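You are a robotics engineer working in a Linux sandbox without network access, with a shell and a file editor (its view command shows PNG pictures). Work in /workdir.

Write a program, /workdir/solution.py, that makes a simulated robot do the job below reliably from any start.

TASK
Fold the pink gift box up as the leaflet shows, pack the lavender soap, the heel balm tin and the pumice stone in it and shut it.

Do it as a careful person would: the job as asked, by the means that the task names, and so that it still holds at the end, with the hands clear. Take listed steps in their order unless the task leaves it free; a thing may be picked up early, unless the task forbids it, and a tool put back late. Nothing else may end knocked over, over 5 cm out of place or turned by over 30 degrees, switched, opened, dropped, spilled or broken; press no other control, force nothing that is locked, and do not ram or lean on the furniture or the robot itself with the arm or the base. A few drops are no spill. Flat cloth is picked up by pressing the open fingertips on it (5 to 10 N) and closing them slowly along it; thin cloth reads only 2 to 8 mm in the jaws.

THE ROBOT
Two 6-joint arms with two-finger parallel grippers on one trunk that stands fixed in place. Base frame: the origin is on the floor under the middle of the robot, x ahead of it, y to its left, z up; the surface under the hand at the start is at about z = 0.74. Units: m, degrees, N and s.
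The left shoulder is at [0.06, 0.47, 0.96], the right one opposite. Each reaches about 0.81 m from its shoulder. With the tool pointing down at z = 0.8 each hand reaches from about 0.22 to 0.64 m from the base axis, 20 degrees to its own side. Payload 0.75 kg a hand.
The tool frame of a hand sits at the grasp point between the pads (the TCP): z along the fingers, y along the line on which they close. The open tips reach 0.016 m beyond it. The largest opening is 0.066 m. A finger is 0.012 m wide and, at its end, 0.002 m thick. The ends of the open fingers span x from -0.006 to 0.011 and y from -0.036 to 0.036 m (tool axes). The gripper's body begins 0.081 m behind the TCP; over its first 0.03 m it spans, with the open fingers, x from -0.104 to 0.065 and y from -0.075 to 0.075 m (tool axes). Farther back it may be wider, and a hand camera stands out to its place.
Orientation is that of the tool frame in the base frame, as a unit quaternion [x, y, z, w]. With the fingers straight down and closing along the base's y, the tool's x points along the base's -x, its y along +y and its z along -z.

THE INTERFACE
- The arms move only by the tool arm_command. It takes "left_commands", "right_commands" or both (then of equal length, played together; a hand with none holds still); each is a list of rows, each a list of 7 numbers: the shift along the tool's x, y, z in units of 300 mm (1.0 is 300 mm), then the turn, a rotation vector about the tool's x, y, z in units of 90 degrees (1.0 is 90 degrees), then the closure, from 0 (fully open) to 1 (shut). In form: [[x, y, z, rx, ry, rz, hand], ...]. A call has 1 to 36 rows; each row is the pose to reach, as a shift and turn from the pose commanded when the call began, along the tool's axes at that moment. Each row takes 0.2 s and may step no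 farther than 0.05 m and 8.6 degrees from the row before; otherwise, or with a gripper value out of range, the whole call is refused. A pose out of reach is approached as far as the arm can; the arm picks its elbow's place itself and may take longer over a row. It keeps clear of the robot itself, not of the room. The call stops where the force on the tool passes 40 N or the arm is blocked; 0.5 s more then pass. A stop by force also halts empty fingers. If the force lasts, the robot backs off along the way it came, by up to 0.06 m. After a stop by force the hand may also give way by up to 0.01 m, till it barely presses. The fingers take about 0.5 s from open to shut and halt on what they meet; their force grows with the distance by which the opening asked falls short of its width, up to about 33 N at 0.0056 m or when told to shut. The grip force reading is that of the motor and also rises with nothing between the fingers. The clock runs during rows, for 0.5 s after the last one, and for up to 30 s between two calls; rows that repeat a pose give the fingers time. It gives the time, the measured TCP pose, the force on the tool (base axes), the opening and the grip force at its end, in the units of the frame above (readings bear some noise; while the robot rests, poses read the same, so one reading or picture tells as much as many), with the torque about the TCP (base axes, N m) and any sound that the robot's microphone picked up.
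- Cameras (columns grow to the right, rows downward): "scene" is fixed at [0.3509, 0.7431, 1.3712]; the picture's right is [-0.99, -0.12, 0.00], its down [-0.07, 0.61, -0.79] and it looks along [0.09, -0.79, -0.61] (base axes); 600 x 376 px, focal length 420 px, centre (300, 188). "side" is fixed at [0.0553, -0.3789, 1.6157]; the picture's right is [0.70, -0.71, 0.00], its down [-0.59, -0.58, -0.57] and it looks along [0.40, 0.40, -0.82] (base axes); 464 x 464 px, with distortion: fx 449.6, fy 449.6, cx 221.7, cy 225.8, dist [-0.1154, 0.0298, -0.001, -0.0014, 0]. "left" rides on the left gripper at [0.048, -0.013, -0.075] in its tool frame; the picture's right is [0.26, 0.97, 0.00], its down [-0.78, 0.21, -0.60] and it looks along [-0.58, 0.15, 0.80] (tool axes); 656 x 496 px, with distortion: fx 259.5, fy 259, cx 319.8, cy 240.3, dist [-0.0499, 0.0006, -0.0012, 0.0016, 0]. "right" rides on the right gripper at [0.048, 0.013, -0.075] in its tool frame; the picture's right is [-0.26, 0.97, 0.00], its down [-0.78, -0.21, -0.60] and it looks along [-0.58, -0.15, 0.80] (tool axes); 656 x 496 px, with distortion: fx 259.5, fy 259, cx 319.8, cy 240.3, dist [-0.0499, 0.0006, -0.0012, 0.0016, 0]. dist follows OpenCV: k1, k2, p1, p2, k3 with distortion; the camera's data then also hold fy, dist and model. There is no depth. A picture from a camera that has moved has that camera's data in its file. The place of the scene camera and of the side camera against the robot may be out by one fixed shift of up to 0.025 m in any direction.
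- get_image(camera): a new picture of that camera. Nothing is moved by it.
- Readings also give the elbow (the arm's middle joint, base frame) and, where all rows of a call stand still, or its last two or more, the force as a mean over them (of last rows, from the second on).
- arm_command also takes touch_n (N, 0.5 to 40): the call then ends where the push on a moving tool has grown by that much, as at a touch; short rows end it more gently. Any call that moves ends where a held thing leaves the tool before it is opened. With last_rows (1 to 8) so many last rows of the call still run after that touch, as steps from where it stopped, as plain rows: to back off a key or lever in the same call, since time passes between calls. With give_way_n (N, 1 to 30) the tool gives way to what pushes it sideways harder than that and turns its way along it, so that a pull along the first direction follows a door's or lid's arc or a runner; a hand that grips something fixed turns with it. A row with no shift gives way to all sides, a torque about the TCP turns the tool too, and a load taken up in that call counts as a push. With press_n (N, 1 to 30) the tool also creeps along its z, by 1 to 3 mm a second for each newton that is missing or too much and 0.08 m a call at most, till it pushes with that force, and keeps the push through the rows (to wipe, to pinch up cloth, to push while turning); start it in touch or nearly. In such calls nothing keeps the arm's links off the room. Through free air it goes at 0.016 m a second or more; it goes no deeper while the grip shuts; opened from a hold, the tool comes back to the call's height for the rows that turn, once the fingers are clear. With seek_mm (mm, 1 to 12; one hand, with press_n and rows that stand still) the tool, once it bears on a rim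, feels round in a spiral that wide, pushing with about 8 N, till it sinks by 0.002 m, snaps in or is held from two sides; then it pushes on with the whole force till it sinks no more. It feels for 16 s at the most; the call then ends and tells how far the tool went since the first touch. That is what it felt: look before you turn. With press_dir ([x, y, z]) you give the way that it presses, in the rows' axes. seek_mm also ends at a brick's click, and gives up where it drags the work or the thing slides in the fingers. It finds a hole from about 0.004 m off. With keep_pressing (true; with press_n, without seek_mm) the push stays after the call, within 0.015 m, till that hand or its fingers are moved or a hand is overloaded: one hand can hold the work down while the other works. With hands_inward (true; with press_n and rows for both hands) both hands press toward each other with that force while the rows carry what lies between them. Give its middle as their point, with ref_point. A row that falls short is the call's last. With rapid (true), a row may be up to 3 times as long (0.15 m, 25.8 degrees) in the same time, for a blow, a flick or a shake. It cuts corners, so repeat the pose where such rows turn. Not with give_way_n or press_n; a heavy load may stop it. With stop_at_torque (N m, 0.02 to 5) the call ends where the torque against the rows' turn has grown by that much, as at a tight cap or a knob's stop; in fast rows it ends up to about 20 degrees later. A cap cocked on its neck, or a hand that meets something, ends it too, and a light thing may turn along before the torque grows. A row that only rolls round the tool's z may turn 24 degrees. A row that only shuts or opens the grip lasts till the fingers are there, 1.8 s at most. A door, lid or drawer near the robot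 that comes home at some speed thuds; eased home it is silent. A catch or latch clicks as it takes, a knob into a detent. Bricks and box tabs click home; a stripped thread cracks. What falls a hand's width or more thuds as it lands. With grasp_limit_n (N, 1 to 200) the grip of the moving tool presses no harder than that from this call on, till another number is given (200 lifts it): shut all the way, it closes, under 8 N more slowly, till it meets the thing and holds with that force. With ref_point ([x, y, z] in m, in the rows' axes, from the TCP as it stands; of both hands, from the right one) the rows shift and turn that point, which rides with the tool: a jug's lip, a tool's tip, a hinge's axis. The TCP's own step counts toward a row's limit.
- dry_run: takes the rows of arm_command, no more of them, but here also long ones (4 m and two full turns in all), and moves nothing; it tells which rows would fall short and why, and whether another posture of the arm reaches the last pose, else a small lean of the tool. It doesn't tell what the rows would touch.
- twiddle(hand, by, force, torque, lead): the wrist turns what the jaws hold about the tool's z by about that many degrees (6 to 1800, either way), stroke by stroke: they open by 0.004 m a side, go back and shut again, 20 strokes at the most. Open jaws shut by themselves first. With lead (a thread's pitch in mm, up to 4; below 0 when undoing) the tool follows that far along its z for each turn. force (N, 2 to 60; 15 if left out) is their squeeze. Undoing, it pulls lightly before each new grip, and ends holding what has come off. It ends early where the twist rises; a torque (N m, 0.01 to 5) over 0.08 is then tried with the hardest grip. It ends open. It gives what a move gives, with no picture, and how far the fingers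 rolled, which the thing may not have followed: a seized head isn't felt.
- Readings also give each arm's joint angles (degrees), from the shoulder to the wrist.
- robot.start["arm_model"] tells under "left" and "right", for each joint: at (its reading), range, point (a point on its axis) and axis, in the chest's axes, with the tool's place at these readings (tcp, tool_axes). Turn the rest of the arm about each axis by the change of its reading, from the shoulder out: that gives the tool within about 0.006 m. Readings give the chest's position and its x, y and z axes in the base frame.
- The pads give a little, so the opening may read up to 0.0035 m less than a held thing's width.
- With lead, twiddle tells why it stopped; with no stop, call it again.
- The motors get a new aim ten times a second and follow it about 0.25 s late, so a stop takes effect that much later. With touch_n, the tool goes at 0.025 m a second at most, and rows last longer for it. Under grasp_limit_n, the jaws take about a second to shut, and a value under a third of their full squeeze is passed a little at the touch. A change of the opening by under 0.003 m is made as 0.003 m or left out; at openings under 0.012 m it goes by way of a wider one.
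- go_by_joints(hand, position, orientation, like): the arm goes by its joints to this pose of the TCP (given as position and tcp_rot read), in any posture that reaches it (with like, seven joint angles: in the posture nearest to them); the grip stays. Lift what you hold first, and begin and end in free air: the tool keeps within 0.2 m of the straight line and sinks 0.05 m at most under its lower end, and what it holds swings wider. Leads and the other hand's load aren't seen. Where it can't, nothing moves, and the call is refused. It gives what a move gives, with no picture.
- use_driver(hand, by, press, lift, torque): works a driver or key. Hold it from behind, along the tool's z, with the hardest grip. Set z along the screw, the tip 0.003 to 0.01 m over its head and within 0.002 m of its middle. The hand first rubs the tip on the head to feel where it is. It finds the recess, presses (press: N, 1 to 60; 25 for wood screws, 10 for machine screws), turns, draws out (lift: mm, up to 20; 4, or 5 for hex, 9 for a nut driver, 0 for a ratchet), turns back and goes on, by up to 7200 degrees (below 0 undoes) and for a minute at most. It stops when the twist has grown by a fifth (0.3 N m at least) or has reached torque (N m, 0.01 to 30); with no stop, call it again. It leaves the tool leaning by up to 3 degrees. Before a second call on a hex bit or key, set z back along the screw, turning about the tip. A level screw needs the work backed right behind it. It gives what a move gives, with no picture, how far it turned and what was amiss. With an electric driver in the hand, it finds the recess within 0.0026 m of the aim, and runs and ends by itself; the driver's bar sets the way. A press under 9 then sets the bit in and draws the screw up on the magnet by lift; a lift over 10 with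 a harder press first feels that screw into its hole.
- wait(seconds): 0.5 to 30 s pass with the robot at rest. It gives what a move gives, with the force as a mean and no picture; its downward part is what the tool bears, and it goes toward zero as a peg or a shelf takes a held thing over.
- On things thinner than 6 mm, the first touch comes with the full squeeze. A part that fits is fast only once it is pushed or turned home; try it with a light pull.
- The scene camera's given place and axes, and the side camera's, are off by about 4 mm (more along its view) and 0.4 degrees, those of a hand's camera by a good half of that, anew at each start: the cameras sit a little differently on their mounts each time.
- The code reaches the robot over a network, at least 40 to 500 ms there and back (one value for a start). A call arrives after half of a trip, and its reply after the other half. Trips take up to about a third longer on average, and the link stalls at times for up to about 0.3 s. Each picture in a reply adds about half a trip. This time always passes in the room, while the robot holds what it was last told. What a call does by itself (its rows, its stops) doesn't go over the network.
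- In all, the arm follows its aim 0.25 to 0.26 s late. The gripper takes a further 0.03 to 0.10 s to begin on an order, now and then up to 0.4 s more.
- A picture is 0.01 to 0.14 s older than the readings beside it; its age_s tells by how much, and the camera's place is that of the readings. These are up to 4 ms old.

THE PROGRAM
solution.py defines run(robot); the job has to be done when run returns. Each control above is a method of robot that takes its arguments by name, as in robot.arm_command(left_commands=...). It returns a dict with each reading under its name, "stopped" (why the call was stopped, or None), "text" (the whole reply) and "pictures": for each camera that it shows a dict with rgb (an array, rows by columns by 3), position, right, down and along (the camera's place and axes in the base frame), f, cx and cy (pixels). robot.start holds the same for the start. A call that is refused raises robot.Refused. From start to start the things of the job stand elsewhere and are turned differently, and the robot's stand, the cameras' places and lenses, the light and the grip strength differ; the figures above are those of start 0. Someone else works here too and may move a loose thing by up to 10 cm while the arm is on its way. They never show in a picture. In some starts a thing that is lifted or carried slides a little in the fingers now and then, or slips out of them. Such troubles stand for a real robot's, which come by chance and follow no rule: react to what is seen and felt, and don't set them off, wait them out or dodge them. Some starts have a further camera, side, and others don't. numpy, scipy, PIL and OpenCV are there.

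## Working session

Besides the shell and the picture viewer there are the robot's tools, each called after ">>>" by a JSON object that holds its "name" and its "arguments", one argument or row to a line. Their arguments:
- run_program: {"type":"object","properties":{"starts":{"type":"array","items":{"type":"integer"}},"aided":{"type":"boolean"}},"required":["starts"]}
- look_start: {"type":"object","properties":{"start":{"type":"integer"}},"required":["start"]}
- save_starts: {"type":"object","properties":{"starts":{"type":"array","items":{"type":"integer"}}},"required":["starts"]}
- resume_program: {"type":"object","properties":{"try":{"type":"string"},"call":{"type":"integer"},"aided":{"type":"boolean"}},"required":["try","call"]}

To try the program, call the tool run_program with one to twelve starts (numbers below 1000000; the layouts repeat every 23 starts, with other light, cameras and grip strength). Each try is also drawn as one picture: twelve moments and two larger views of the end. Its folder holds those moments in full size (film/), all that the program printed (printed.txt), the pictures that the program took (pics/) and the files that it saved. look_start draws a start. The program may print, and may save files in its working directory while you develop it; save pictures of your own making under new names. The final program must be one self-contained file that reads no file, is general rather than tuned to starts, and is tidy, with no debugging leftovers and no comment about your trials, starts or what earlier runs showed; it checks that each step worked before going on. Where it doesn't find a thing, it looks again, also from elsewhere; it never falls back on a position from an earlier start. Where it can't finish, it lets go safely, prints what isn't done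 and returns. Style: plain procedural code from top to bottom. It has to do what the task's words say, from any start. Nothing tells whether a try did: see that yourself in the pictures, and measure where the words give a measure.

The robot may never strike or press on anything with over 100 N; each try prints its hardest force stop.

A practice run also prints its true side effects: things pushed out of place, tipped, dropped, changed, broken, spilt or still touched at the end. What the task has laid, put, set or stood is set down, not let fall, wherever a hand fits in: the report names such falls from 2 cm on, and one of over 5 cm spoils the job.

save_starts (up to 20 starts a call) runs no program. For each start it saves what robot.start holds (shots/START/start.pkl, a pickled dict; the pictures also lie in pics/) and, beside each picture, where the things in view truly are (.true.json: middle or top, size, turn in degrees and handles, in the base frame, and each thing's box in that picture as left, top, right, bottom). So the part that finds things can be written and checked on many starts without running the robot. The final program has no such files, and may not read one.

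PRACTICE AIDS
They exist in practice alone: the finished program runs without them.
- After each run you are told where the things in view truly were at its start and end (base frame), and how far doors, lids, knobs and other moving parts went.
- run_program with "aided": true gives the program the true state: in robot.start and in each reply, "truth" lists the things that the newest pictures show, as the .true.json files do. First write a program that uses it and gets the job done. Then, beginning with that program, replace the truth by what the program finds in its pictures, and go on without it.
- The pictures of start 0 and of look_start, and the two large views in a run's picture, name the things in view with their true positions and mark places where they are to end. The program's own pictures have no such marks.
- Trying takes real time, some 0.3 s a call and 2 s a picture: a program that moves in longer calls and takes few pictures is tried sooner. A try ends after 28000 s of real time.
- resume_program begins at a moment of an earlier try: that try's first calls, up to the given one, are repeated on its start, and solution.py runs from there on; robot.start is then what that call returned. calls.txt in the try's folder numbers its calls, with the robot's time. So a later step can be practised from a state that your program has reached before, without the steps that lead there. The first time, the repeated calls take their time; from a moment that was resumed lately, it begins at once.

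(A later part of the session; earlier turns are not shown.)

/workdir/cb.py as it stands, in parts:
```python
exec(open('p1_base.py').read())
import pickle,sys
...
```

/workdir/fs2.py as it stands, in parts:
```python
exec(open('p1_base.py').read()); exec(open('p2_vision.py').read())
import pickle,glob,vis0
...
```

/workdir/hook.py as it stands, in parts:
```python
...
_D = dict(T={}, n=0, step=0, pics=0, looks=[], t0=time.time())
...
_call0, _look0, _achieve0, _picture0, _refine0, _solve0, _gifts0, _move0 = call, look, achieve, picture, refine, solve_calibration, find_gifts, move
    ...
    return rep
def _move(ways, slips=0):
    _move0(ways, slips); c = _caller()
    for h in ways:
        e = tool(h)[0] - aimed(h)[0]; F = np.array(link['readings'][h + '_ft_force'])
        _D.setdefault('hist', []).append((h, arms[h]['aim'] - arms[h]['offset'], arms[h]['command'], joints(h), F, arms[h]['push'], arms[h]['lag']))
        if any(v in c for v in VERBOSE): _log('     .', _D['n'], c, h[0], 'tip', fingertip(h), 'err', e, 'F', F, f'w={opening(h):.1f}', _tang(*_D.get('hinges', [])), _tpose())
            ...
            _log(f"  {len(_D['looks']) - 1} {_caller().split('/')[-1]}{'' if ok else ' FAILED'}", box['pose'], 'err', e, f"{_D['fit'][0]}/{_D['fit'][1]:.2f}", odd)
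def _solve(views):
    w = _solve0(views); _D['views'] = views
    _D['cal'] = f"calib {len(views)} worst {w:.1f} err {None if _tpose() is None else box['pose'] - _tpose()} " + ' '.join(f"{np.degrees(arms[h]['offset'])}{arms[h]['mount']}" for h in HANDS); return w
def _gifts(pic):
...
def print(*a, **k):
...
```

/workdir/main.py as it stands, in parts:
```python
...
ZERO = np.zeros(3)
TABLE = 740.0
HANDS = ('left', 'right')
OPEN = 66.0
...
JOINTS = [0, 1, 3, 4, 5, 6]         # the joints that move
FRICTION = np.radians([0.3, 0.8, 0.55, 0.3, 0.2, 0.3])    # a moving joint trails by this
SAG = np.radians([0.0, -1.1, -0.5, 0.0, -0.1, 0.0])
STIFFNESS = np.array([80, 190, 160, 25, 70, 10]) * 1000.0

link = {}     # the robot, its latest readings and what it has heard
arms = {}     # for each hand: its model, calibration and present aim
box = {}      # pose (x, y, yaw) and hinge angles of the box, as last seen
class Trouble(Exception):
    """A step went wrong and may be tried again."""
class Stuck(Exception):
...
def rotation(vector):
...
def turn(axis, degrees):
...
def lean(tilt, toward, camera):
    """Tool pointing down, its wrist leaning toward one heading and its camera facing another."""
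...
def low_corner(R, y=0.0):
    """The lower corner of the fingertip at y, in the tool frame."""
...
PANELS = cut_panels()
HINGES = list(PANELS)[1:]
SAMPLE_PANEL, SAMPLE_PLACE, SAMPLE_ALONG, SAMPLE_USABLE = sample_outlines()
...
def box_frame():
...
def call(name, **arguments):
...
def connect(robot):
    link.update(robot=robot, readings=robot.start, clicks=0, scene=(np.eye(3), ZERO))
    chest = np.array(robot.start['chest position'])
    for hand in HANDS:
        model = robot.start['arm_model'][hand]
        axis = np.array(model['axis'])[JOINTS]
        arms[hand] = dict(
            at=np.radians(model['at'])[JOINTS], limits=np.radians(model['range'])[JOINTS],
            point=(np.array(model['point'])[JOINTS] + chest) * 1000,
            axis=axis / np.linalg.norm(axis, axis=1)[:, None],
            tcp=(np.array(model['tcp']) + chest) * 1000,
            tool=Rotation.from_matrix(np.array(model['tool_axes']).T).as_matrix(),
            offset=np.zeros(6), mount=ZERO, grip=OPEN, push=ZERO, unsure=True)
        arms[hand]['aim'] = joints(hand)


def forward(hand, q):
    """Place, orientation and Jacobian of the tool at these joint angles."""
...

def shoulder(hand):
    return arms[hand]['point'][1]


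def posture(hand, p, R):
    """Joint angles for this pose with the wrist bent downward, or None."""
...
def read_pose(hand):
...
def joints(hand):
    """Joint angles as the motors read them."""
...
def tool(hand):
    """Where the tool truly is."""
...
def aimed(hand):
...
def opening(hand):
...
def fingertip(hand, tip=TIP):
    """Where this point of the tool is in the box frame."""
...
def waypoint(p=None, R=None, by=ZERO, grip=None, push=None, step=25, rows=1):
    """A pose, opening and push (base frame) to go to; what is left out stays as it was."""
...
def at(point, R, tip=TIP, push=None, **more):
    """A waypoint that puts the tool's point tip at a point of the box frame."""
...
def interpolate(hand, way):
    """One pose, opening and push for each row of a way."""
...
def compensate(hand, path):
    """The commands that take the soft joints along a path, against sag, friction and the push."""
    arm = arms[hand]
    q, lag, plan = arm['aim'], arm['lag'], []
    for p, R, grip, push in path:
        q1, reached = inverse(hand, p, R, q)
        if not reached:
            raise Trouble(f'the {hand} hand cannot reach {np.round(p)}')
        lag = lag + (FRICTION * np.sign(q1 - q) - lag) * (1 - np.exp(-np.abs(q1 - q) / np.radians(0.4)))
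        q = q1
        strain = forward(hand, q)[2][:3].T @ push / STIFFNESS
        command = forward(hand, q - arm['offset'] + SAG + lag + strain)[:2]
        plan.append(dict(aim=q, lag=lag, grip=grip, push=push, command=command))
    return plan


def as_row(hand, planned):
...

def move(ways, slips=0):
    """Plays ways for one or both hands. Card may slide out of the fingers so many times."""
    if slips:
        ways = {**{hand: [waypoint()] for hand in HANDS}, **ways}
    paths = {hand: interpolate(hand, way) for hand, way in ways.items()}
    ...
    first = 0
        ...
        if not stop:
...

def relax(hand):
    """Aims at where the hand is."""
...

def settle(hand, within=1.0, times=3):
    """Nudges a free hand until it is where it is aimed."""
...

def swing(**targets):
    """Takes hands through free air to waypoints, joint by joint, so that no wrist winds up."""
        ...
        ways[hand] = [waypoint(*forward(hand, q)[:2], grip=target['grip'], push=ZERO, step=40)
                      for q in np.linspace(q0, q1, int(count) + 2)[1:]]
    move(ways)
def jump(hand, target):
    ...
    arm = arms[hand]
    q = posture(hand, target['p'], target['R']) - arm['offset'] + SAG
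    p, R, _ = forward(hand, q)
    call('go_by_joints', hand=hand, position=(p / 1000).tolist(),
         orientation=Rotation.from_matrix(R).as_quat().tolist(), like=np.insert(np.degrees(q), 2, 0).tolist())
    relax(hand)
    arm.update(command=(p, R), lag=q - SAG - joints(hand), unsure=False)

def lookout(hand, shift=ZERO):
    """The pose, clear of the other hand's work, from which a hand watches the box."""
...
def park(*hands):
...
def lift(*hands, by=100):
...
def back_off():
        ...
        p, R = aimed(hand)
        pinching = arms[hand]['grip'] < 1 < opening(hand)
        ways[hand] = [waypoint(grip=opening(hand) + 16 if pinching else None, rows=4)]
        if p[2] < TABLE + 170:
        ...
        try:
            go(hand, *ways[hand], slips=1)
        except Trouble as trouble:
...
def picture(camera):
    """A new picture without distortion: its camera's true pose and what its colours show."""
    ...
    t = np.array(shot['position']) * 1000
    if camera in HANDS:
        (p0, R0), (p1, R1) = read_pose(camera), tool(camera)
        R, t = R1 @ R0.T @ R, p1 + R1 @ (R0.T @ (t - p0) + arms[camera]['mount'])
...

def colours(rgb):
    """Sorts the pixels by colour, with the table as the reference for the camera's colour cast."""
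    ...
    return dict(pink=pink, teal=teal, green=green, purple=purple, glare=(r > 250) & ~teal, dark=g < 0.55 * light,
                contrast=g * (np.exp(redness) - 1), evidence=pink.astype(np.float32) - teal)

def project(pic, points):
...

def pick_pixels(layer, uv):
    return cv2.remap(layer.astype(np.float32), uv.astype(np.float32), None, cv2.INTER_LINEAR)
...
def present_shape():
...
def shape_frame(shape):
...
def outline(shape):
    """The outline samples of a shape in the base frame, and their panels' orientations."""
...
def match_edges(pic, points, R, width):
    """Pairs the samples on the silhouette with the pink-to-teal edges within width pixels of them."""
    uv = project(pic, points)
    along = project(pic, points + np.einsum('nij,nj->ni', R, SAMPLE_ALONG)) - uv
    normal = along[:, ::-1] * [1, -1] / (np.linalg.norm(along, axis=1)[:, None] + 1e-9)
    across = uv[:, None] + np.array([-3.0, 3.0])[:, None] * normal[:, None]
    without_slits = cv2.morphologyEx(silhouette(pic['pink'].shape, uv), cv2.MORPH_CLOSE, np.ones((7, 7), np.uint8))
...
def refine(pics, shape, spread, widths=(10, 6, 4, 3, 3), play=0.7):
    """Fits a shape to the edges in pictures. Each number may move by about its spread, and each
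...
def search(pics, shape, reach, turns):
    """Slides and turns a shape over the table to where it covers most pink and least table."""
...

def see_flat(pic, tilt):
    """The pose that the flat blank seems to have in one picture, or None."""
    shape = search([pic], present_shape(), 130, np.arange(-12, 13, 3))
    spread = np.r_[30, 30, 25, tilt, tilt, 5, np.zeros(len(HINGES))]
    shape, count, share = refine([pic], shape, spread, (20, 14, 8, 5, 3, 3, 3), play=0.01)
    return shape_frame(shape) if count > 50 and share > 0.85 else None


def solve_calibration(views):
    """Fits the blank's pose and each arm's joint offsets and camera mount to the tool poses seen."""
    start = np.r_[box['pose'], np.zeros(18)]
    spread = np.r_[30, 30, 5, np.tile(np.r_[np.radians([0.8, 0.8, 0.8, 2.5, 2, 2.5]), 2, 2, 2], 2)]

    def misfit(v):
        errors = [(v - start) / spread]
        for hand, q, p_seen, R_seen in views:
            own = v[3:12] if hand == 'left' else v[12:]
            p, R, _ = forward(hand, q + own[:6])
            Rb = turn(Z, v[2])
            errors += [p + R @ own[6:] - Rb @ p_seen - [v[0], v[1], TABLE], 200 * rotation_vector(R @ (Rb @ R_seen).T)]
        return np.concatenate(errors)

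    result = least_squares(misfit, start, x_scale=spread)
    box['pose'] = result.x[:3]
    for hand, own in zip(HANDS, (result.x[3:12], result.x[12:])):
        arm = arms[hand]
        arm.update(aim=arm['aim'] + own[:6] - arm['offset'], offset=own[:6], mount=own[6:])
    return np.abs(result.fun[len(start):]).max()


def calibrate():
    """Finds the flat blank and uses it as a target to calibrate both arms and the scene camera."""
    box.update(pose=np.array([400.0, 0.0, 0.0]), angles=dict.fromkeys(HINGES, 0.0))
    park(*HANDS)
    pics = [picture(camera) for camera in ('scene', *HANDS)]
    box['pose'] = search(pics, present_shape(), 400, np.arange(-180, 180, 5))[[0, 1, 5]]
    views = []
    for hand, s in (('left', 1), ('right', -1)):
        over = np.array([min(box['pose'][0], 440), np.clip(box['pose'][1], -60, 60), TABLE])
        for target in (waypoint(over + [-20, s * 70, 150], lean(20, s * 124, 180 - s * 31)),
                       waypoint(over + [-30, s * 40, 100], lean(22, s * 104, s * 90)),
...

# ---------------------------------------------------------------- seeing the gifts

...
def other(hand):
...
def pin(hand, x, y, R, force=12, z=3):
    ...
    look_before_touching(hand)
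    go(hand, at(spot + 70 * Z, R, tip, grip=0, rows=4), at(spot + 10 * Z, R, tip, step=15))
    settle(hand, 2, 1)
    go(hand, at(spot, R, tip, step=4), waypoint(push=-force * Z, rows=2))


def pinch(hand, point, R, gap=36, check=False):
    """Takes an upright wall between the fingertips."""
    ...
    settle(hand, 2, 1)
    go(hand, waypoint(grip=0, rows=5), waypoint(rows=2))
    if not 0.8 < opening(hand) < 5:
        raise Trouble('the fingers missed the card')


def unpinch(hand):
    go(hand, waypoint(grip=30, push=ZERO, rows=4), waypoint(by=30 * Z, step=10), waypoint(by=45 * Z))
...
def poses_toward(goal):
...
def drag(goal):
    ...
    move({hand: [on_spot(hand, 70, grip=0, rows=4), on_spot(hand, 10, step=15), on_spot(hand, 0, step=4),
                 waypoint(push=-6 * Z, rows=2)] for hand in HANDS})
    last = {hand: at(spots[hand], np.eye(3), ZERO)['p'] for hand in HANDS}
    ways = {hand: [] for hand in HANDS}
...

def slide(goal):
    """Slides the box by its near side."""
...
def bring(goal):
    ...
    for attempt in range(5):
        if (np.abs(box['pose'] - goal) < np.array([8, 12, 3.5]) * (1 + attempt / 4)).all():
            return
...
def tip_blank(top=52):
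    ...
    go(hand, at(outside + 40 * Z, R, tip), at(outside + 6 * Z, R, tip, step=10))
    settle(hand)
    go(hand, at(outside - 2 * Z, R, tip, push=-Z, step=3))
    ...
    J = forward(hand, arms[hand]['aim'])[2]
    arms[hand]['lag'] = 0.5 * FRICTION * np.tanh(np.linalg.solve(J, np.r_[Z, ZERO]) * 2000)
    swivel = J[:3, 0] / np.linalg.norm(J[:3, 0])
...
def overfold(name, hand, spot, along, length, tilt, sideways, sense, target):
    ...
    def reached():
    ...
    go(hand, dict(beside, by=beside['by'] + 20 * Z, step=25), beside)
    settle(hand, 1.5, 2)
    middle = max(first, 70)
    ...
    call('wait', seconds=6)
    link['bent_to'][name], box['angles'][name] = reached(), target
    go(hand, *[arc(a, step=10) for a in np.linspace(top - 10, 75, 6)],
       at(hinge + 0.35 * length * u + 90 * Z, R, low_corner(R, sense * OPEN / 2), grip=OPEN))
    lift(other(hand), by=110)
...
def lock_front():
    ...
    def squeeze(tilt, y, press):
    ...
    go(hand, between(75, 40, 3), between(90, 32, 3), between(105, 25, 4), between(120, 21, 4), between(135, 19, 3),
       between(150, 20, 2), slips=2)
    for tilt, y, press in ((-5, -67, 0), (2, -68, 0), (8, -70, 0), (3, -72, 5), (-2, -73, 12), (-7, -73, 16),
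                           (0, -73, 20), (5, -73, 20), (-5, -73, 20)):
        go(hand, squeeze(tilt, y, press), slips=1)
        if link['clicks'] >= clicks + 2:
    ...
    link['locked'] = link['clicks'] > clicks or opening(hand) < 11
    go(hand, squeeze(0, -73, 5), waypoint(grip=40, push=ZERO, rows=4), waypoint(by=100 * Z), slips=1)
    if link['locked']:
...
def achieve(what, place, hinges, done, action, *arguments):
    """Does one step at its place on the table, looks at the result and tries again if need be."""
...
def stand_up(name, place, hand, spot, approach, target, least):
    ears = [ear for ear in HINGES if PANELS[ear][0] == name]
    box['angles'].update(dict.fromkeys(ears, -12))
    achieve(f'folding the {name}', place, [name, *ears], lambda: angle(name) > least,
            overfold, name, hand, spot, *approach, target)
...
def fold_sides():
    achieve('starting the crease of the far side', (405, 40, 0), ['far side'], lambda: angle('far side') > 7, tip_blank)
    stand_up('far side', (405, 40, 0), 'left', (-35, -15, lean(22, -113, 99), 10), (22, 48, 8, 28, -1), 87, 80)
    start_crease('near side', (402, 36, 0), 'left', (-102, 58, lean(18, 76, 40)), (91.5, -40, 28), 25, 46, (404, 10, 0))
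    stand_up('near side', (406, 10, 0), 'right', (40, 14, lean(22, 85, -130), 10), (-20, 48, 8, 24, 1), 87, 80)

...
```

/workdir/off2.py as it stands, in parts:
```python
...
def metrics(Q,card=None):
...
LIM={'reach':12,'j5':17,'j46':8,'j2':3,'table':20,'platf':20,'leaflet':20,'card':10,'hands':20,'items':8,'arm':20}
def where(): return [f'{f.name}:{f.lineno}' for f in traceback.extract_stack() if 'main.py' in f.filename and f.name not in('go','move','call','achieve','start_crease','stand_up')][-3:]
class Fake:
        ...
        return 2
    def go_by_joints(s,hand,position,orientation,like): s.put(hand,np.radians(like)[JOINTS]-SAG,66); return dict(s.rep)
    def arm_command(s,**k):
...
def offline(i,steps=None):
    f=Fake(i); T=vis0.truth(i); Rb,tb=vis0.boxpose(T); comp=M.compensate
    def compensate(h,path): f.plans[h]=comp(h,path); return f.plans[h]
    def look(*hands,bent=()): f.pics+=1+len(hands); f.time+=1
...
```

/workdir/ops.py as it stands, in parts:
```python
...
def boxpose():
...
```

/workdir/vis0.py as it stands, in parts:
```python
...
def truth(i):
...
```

```bash
cd /workdir; cat > ed.py <<'E'
def sub(path, *pairs):
    s = open(path).read()
    for a, b in zip(pairs[::2], pairs[1::2]):
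        assert s.count(a) == 1, (s.count(a), a[:80])
        s = s.replace(a, b)
    open(path, 'w').write(s)
def between(path, a, b, new):
    s = open(path).read(); i = s.index(a); j = s.index(b, i) if b else len(s)
    open(path, 'w').write(s[:i] + new + s[j:])
E
python3 - <<'E'
from ed import *
sub('p1_base.py',
"""FRICTION = np.radians([0.3, 0.8, 0.55, 0.3, 0.2, 0.3])    # a moving joint trails by this
SAG = np.radians([0.0, -1.1, -0.5, 0.0, -0.1, 0.0])
""","",
"""            offset=np.zeros(6), mount=ZERO, grip=OPEN, push=ZERO, unsure=True)""",
"""            offset=np.zeros(6), mount=np.zeros(6), grip=OPEN, push=ZERO, holding=False, unsure=True)""",
"""def shoulder(hand):""",
'''def softness(hand, q):
    """How far the joints sag under the arm's weight, and how far they trail when they move."""
    _, R, J = forward(hand, q)
    lever = (J[2] + np.cross(J[3:].T, -130 * R[:, 2])[:, 2]) / 100
    return (np.radians([0, 0.24, 0.2, 0.6, 0.7, 0] * lever),
            np.radians([0.22, 0, 0.2, 0.14, 0.18, 0.3] + [0, 0.147, 0.085, 0, 0, 0] * np.abs(lever)))


def shoulder(hand):''',
"""        lag = lag + (FRICTION * np.sign(q1 - q) - lag)""",
"""        sag, friction = softness(hand, q1)
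        lag = lag + (friction * np.sign(q1 - q) - lag)""",
"q - arm['offset'] + SAG + lag + strain","q - arm['offset'] + sag + lag + strain",
"""for q in np.linspace(q0, q1, int(count) + 2)[1:]]""","""for q in np.linspace(q0, q1, int(count) + 2)[1:]] + [waypoint()]""",
"""    q = posture(hand, target['p'], target['R']) - arm['offset'] + SAG
    p, R, _ = forward(hand, q)""","""    q = posture(hand, target['p'], target['R']) - arm['offset']
    sag = softness(hand, q)[0]
    p, R, _ = forward(hand, q + sag)""",
"lag=q - SAG - joints(hand)","lag=q - joints(hand)",
"go(hand, *ways[hand], slips=1)","go(hand, *ways[hand])")
between('p1_base.py','def move(ways','def relax(','''def move(ways):
    """Plays ways for one or both hands. It goes on if card that is not held slides out of the fingers."""
    paths = {hand: interpolate(hand, ways.get(hand, [waypoint()])) for hand in HANDS}
    count = max(map(len, paths.values()))
    plans = {hand: compensate(hand, path + path[-1:] * (count - len(path))) for hand, path in paths.items()}
    first, stops = 0, 0
    while first < count:
        parts = {hand: plans[hand][first:first + 36] for hand in (HANDS if stops else ways)}
        stop = call('arm_command', **{hand + '_commands': [as_row(hand, row) for row in part]
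                                      for hand, part in parts.items()})['stopped']
        words = (stop or '').replace(':', ' ').split()
        done = min(int(words[words.index('row') + 1]) if 'row' in words else 36, count - first)
        for hand, part in parts.items():
            arms[hand].update(part[done - 1])
            arms[hand]['holding'] &= arms[hand]['grip'] == 0
        first += done
        if not stop:
            continue
        for hand in HANDS:
            q = joints(hand)
            arms[hand].update(command=forward(hand, q + softness(hand, q)[0])[:2], unsure=True)
        first, stops = first - 1, stops + 1
        if 'left the tool' not in stop or stops > 3 or any(arms[hand]['holding'] for hand in ways):
            for hand in HANDS:
                relax(hand)
            raise Trouble(stop)


def go(hand, *way):
    move({hand: way})


def grasp(hand, what, width=2.5, leeway=1.8):
    go(hand, waypoint(grip=0, rows=5), waypoint(rows=2))
    if abs(opening(hand) - width) > leeway:
        raise Trouble(f'the fingers missed the {what}')
    arms[hand]['holding'] = True


''')
between('p1_base.py','def settle(','def swing(','''def settle(hand, within=2.0, times=2):
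    """Nudges a free hand until it is where it is aimed."""
    arm = arms[hand]
    for _ in range(times):
        if np.linalg.norm(tool(hand)[0] - aimed(hand)[0]) < within:
            break
        error, friction = arm['aim'] - joints(hand) - arm['offset'], softness(hand, arm['aim'])[1]
        unstuck = np.where(arm['lag'] * error > 0, arm['lag'], friction * np.tanh(error / np.radians(0.2)))
        arm['lag'] = np.clip(unstuck + 0.6 * error, -friction - 0.01, friction + 0.01)
        go(hand, waypoint())


''')
between('p2_vision.py',"    if camera in HANDS:\n        (p0","def colours",'''    pic = dict(camera=camera, f=f, centre=centre, **colours(rgb))
    if camera not in HANDS:
        return dict(pic, R=link['scene'][0] @ R, t=link['scene'][0] @ t + link['scene'][1])
    p0, R0 = read_pose(camera)
    pic.update(joints=joints(camera), seat=(R0.T @ R, R0.T @ (t - p0)))
    return on_hand(pic, arms[camera]['offset'], arms[camera]['mount'])


def on_hand(pic, offset, mount):
    """Places a hand's picture, for these joint offsets and this shift and turn of its camera."""
    p, R, _ = forward(pic['camera'], pic['joints'] + offset)
    return dict(pic, R=R @ rotation(mount[3:]) @ pic['seat'][0], t=p + R @ (pic['seat'][1] + mount[:3]))


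''')
sub('p2_vision.py',"evidence=pink.astype(np.float32) - teal)","evidence=pink.astype(np.float32) - teal,\n                brightness=np.maximum(r, g))",
"""    along = project(pic, points + np.einsum('nij,nj->ni', R, SAMPLE_ALONG)) - uv
    normal = along[:, ::-1] * [1, -1] / (np.linalg.norm(along, axis=1)[:, None] + 1e-9)
""","""    normal = edge_normals(pic, points, np.einsum('nij,nj->ni', R, SAMPLE_ALONG))
""",
"def pick_pixels(","""def edge_normals(pic, points, directions):
    along = project(pic, points + directions) - project(pic, points)
    return along[:, ::-1] * [1, -1] / (np.linalg.norm(along, axis=1)[:, None] + 1e-9)


def pick_pixels(""")
between('p2_vision.py','def see_flat(','# ---------------------------------------------------------------- seeing the gifts','''def see_flat(pic, tilt):
    """The pose that the flat blank seems to have in one picture and the edges that fit it, or None."""
    shape = search([pic], present_shape(), 130, np.arange(-12, 13, 3))
    spread = np.r_[30, 30, 25, tilt, tilt, 5, np.zeros(len(HINGES))]
    shape, count, share = refine([pic], shape, spread, (20, 14, 8, 5, 3, 3, 3), play=0.01)
    if count < 30 or share < 0.82:
        return None
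    index, target, normal, _, _ = match_edges(pic, *outline(shape), 3)
    return dict(pic=pic, pose=shape_frame(shape), points=SAMPLE_PLACE[index], target=target, normal=normal)


def find_mount(pics):
    """How far a hand's camera sits from its nominal place, judged by where it sees the open fingers."""
    corners = np.array([[16, 53.2, -20], [10, 33, 16], [-1, 32.8, 16], [-20.9, 39.7, -30]])
    samples = [((a + s * (b - a)) * [1, side, 1], (a - b) * [side, 1, side] / 50)
               for side in (-1, 1) for a, b, count in zip(corners, corners[1:], (10, 4, 10))
               for s in np.linspace(0.15, 0.85, count)]
    points, directions = map(np.array, zip(*samples))
    pic = dict(pics[0], R=pics[0]['seat'][0], t=pics[0]['seat'][1])
    brightness, shift = np.mean([each['brightness'] for each in pics], axis=0), ZERO
    for width in (16, 12, 8, 5, 3):
        uv, normal = project(pic, points - shift), edge_normals(pic, points - shift, directions)
        steps = np.arange(-width - 1, width + 1.1, 0.25)
        profile = pick_pixels(brightness, uv[:, None] + steps[:, None] * normal[:, None])
        target = uv + steps[4:-4][(profile[:, 8:] - profile[:, :-8]).argmax(1)][:, None] * normal
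        shift = least_squares(lambda m: np.r_[((project(pic, points - m) - target) * normal).sum(1), m / 2],
                              shift, loss='cauchy', f_scale=width / 4).x
    return shift


def solve_calibration(views, mounts):
    """Fits the blank's pose and each arm's joint offsets and camera mount to the edges seen.
    Gives each view's misfit in pixels."""
    prior = np.r_[box['pose'], np.ravel([np.r_[np.zeros(6), mounts[hand], ZERO] for hand in HANDS])]
    spread = np.r_[30, 30, 5, np.tile(np.r_[np.radians([0.9, 0.7, 0.8, 2.2, 2.2, 2.2]), [0.4] * 3, [0.004] * 3], 2)]

    def misfits(v):
        own, errors = dict(zip(HANDS, v[3:].reshape(2, 2, 6))), []
        for view in views:
            uv = project(on_hand(view['pic'], *own[view['pic']['camera']]),
                         view['points'] @ turn(Z, v[2]).T + [v[0], v[1], TABLE])
            errors.append(((uv - view['target']) * view['normal']).sum(1))
        return errors

    def costs(u):
        errors = np.concatenate(misfits(prior + u * spread))
        return np.r_[errors / np.sqrt(9 + 4 * np.abs(errors)), u]

    v = prior + least_squares(costs, np.zeros(len(prior)), ftol=1e-4).x * spread
    box['pose'] = v[:3]
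    for hand, (offset, mount) in zip(HANDS, v[3:].reshape(2, 2, 6)):
        arms[hand].update(aim=arms[hand]['aim'] + offset - arms[hand]['offset'], offset=offset, mount=mount)
    return [np.median(np.abs(errors)) for errors in misfits(v)]


def calibrate():
    """Finds the flat blank and uses it as a target to calibrate both arms and the scene camera."""
    box.update(pose=np.array([400.0, 0.0, 0.0]), angles=dict.fromkeys(HINGES, 0.0))
    park(*HANDS)
    pics = [picture(camera) for camera in ('scene', *HANDS)]
    box['pose'] = search(pics, present_shape(), 400, np.arange(-180, 180, 5))[[0, 1, 5]]
    views, mounts, misfits = [], dict.fromkeys(HANDS, ZERO), []
    for hand, s in (('left', 1), ('right', -1)):
        over, pics = np.array([min(box['pose'][0], 440), np.clip(box['pose'][1], -60, 60), TABLE]), []
        for target in (waypoint(over + [-20, s * 70, 150], lean(20, s * 124, 180 - s * 31)),
                       waypoint(over + [-30, s * 40, 100], lean(22, s * 104, s * 90)),
                       waypoint(over + [50, s * 90, 130], lean(17, s * 110, s * 100)),
                       waypoint(over + [-10, s * 50, 130], lean(20, s * 110, -s * 110)),
                       waypoint(over + [-90, s * 30, 120], lean(20, s * 120, 180)), lookout(hand)):
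            if posture(hand, target['p'], target['R']) is None:
                continue
            swing(**{hand: target})
            pics.append(picture(hand))
            mounts[hand], view = find_mount(pics), see_flat(pics[-1], 4)
            if view:
                views.append(view)
                misfits = solve_calibration(views, mounts)
        if sum(view['pic']['camera'] == hand for view in views) < 3:
            raise Trouble(f'the {hand} camera sees too little of the blank')
    if max(misfits) > 1.8:
        del views[np.argmax(misfits)]
        if max(solve_calibration(views, mounts)) > 1.8:
            raise Trouble('the views of the blank disagree')
    link['scene'] = (np.eye(3), ZERO)
    view = see_flat(picture('scene'), 0.5)
    if not view:
        raise Trouble('the scene camera sees too little of the blank')
    (Rb, tb), (R, t) = box_frame(), view['pose']
    link['scene'] = (Rb @ R.T, tb - Rb @ R.T @ t)


''')
sub('p3_ops.py',
"""    settle(hand, 2, 1)
    go(hand, waypoint(grip=0, rows=5), waypoint(rows=2))
    if not 0.8 < opening(hand) < 5:
        raise Trouble('the fingers missed the card')
""","""    settle(hand, 2.5, 1)
    grasp(hand, 'card')
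""",
"""    settle(hand, 2, 1)
    go(hand, waypoint(grip=0, rows=5), waypoint(rows=2))
    if not 0.8 < opening(hand) < 5:
        raise Trouble(f'the fingers missed the {name}')
""","""    settle(hand, 2.5, 1)
    grasp(hand, name)
""",
"""    go(hand, at(spot + 70 * Z, R, tip, grip=0, rows=4), at(spot + 10 * Z, R, tip, step=15))
    settle(hand, 2, 1)
""","""    go(hand, at(spot + 70 * Z, R, tip, grip=0, rows=4), at(spot + 10 * Z, R, tip, step=15))
    settle(hand, 3, 1)
""",
"0.5 * FRICTION * np.tanh","0.5 * softness(hand, arms[hand]['aim'])[1] * np.tanh",
"between(150, 20, 2), slips=2)","between(150, 20, 2))",
"squeeze(tilt, y, press), slips=1)","squeeze(tilt, y, press))",
"waypoint(by=100 * Z), slips=1)","waypoint(by=100 * Z))",
"""    link['bent_to'][name], box['angles'][name] = reached(), target
""","""    link['bent_to'][name], box['angles'][name] = reached(), target
    box['angles'].update({ear: -12 for ear in HINGES if PANELS[ear][0] == name})
""",
"""    ears = [ear for ear in HINGES if PANELS[ear][0] == name]
    box['angles'].update(dict.fromkeys(ears, -12))
    achieve(f'folding the {name}', place, [name, *ears],""","""    achieve(f'folding the {name}', place, [name],""",
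"(22, 48, 8, 28, -1), 87, 80)","(22, 48, 8, 28, -1), 86, 81)","(-20, 48, 8, 24, 1), 87, 80)","(-20, 48, 8, 24, 1), 86, 81)",
"np.array([8, 12, 3.5]) * (1 + attempt / 4)","np.array([9, 13, 4]) * (1 + attempt / 4)",
"""    go(hand, waypoint(grip=0, rows=5), waypoint(rows=2))
    held = opening(hand)
    if abs(held - width + 1) > 5:
        go(hand, waypoint(grip=OPEN, rows=4), waypoint(by=90 * Z, step=15))
        raise Trouble(f'the {name} is not between the fingers')
""","""    grasp(hand, name, width - 1, 5)
    held = opening(hand)
""")
s=open('p3_ops.py').read().replace('settle(hand, 1.5, 2)','settle(hand)').replace('settle(hand, 2, 1)','settle(hand, 2.5, 1)'); open('p3_ops.py','w').write(s)
between('p3_ops.py',"                 waypoint(push=-6 * Z, rows=2)] for hand in HANDS})\n    last","def slide(",'''                 waypoint(push=-7 * Z, rows=2)] for hand in HANDS})

    def pull(by):
        return waypoint(by=by, push=-7 * Z + 4.5 * by / (np.linalg.norm(by) + 1), step=40)

    def shortfall(hand):
        return box_frame()[0] @ ((spots[hand] - fingertip(hand, low_corner(leans[hand]))) * [1, 1, 0])

    places = {hand: [box_frame()[0] @ spots[hand] + box_frame()[1]] for hand in HANDS}
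    for box['pose'] in poses_toward(goal):
        for hand in HANDS:
            places[hand].append(box_frame()[0] @ spots[hand] + box_frame()[1])
    move({hand: [pull(by) for by in np.diff(places[hand], axis=0)] for hand in HANDS})
    for _ in range(2):
        if max(np.linalg.norm(shortfall(hand)) for hand in HANDS) > 4:
            move({hand: [waypoint(by=shortfall(hand), rows=2)] for hand in HANDS})
    move({hand: [waypoint(by=(tool(hand)[0] - aimed(hand)[0]) * [1, 1, 0], push=-7 * Z, rows=2)] for hand in HANDS})
    lift(*HANDS)


''')
sub('p3_ops.py',"""    def shortfall(hand):
        return box_frame()[0] @ ((spots[hand] - fingertip(hand, low_corner(leans[hand]))) * [1, 1, 0])
""","""    def shortfall(hand):
        p, R = tool(hand)
        return (places[hand][-1] - p - R @ low_corner(leans[hand])) * [1, 1, 0]
""")
sub('p1_base.py',"""        pinching = arms[hand]['grip'] < 1 < opening(hand)
        ways[hand] = [waypoint(grip=opening(hand) + 16 if pinching else None, rows=4)]""","""        pinching = arms[hand]['grip'] < 1 < opening(hand)
        ways[hand] = [waypoint(grip=min(opening(hand) + 16, OPEN) if pinching else None, rows=4)]""")
sub('hook.py',"def _move(ways, slips=0):\n    _move0(ways, slips)","def _move(ways):\n    _move0(ways)",
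"""def _solve(views):
    w = _solve0(views); _D['views'] = views
    _D['cal'] = f"calib {len(views)} worst {w:.1f} err""","""def _solve(views, mounts):
    w = _solve0(views, mounts)
    _D['cal'] = f"calib {np.array(w)} err""","{arms[h]['mount']}","{arms[h]['mount'][:3]}")
sub('off2.py',"np.radians(like)[JOINTS]-SAG","np.radians(like)[JOINTS]","s.plans[h]=comp" if 0 else "def compensate(h,path): f.plans[h]=comp(h,path); return f.plans[h]","def compensate(h,path): f.plans[h]=comp(h,path); return f.plans[h]")
E
./mk; grep -n "SAG\|FRICTION\|slips" main.py hook.py off2.py; python3 off2.py 6 2>&1 | tail -60 | cut -c1-170
```

```text
box [462.   -7.    0.7]
starting the crease of the far side
  tight ['run:1327', 'fold_sides:1278', 'tip_blank:926'] {'r.platf': 14}
    55 s
folding the far side
    38 s
starting the crease of the near side
    39 s
folding the near side
  tight ['run:1327', 'fold_sides:1281', 'overfold:973'] {'r.platf': 19}
  tight ['run:1327', 'fold_sides:1281', 'overfold:976'] {'hands': 19}
    37 s
folding the back ears in
    65 s
folding the front ears in
    83 s
starting the crease of the front wall
    34 s
raising the front wall
  tight ['run:1327', 'fold_front:1293', 'raise_front:1052'] {'r.items': 5}
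  tight ['run:1327', 'fold_front:1293', 'raise_front:1054'] {'r.items': 7}
    34 s
locking the inner wall
    52 s
starting the crease of the far wing
    55 s
starting the crease of the near wing
    36 s
starting the crease of the flap
    41 s
folding the near wing
    37 s
folding the far wing
    37 s
folding the flap
    35 s
starting the crease of the back wall
  tight ['fold_lid:1307', 'rock:945', 'lift:418'] {'l.card': 0}
    39 s
packing the heel balm tin
    24 s
packing the pumice stone
    26 s
packing the lavender soap
    26 s
shutting the lid
  tight ['run:1327', 'shut_lid:1316', 'shut:1228'] {'r.items': 8}
    69 s
The box is folded, packed and shut.
calls 254 time 861 pics 150
```

```bash
cd /workdir; cat > t4.py <<'E'
from off2 import *
f=Fake(0); M.connect(f); W={}
for i in range(23):
    Rb,tb=vis0.boxpose(vis0.truth(i)); b=tb*1000; over=np.array([min(b[0],440),np.clip(b[1],-60,60),740]); print(i,b[:2].round(),round(np.degrees(np.arctan2(Rb[1,0],Rb[0,0]))),end='; ')
    for hand,s in (('left',1),('right',-1)):
        for k,t in enumerate((waypoint(over + [-20, s * 70, 150], lean(20, s * 124, 180 - s * 31)),waypoint(over + [-30, s * 40, 100], lean(22, s * 104, s * 90)),waypoint(over + [50, s * 90, 130], lean(17, s * 110, s * 100)),waypoint(over + [-10, s * 50, 130], lean(20, s * 110, -s * 110)),waypoint(over + [-90, s * 30, 120], lean(20, s * 120, 180)))):
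            q=posture(hand,t['p'],t['R']); o=other(hand); l=lookout(o)
            if q is None: W.setdefault((hand,k,'none'),[]).append(i); continue
            for key,v in metrics({hand:(q,66),o:(posture(o,l['p'],l['R']),66)}).items():
                if v<LIM[key.split('.')[-1]]: W.setdefault((hand,k,key),[]).append((i,round(v)))
print()
for k,v in W.items(): print(k,v)
E
python3 t4.py
```

```text
0 [387.  55.] -22; 1 [392.  56.] -21; 2 [390. -15.] 21; 3 [343. 138.] 72; 4 [399. -16.] -34; 5 [349.  43.] -1; 6 [462.  -7.] 1; 7 [394.  12.] 8; 8 [356. -52.] 14; 9 [389. -12.] -16; 10 [429. -29.] 13; 11 [374.  -4.] 9; 12 [405. -33.] 9; 13 [475. -33.] 7; 14 [390. -14.] 3; 15 [400. -44.] -11; 16 [369.  16.] -10; 17 [459.   5.] -17; 18 [461.  28.] -8; 19 [446.  -8.] 26; 20 [411.  39.] 36; 21 [350. 180.] 48; 22 [404.  26.] -9; 
```

```bash
cd /workdir; ./mk 99 None "['']"
```

```text
(no output)
```

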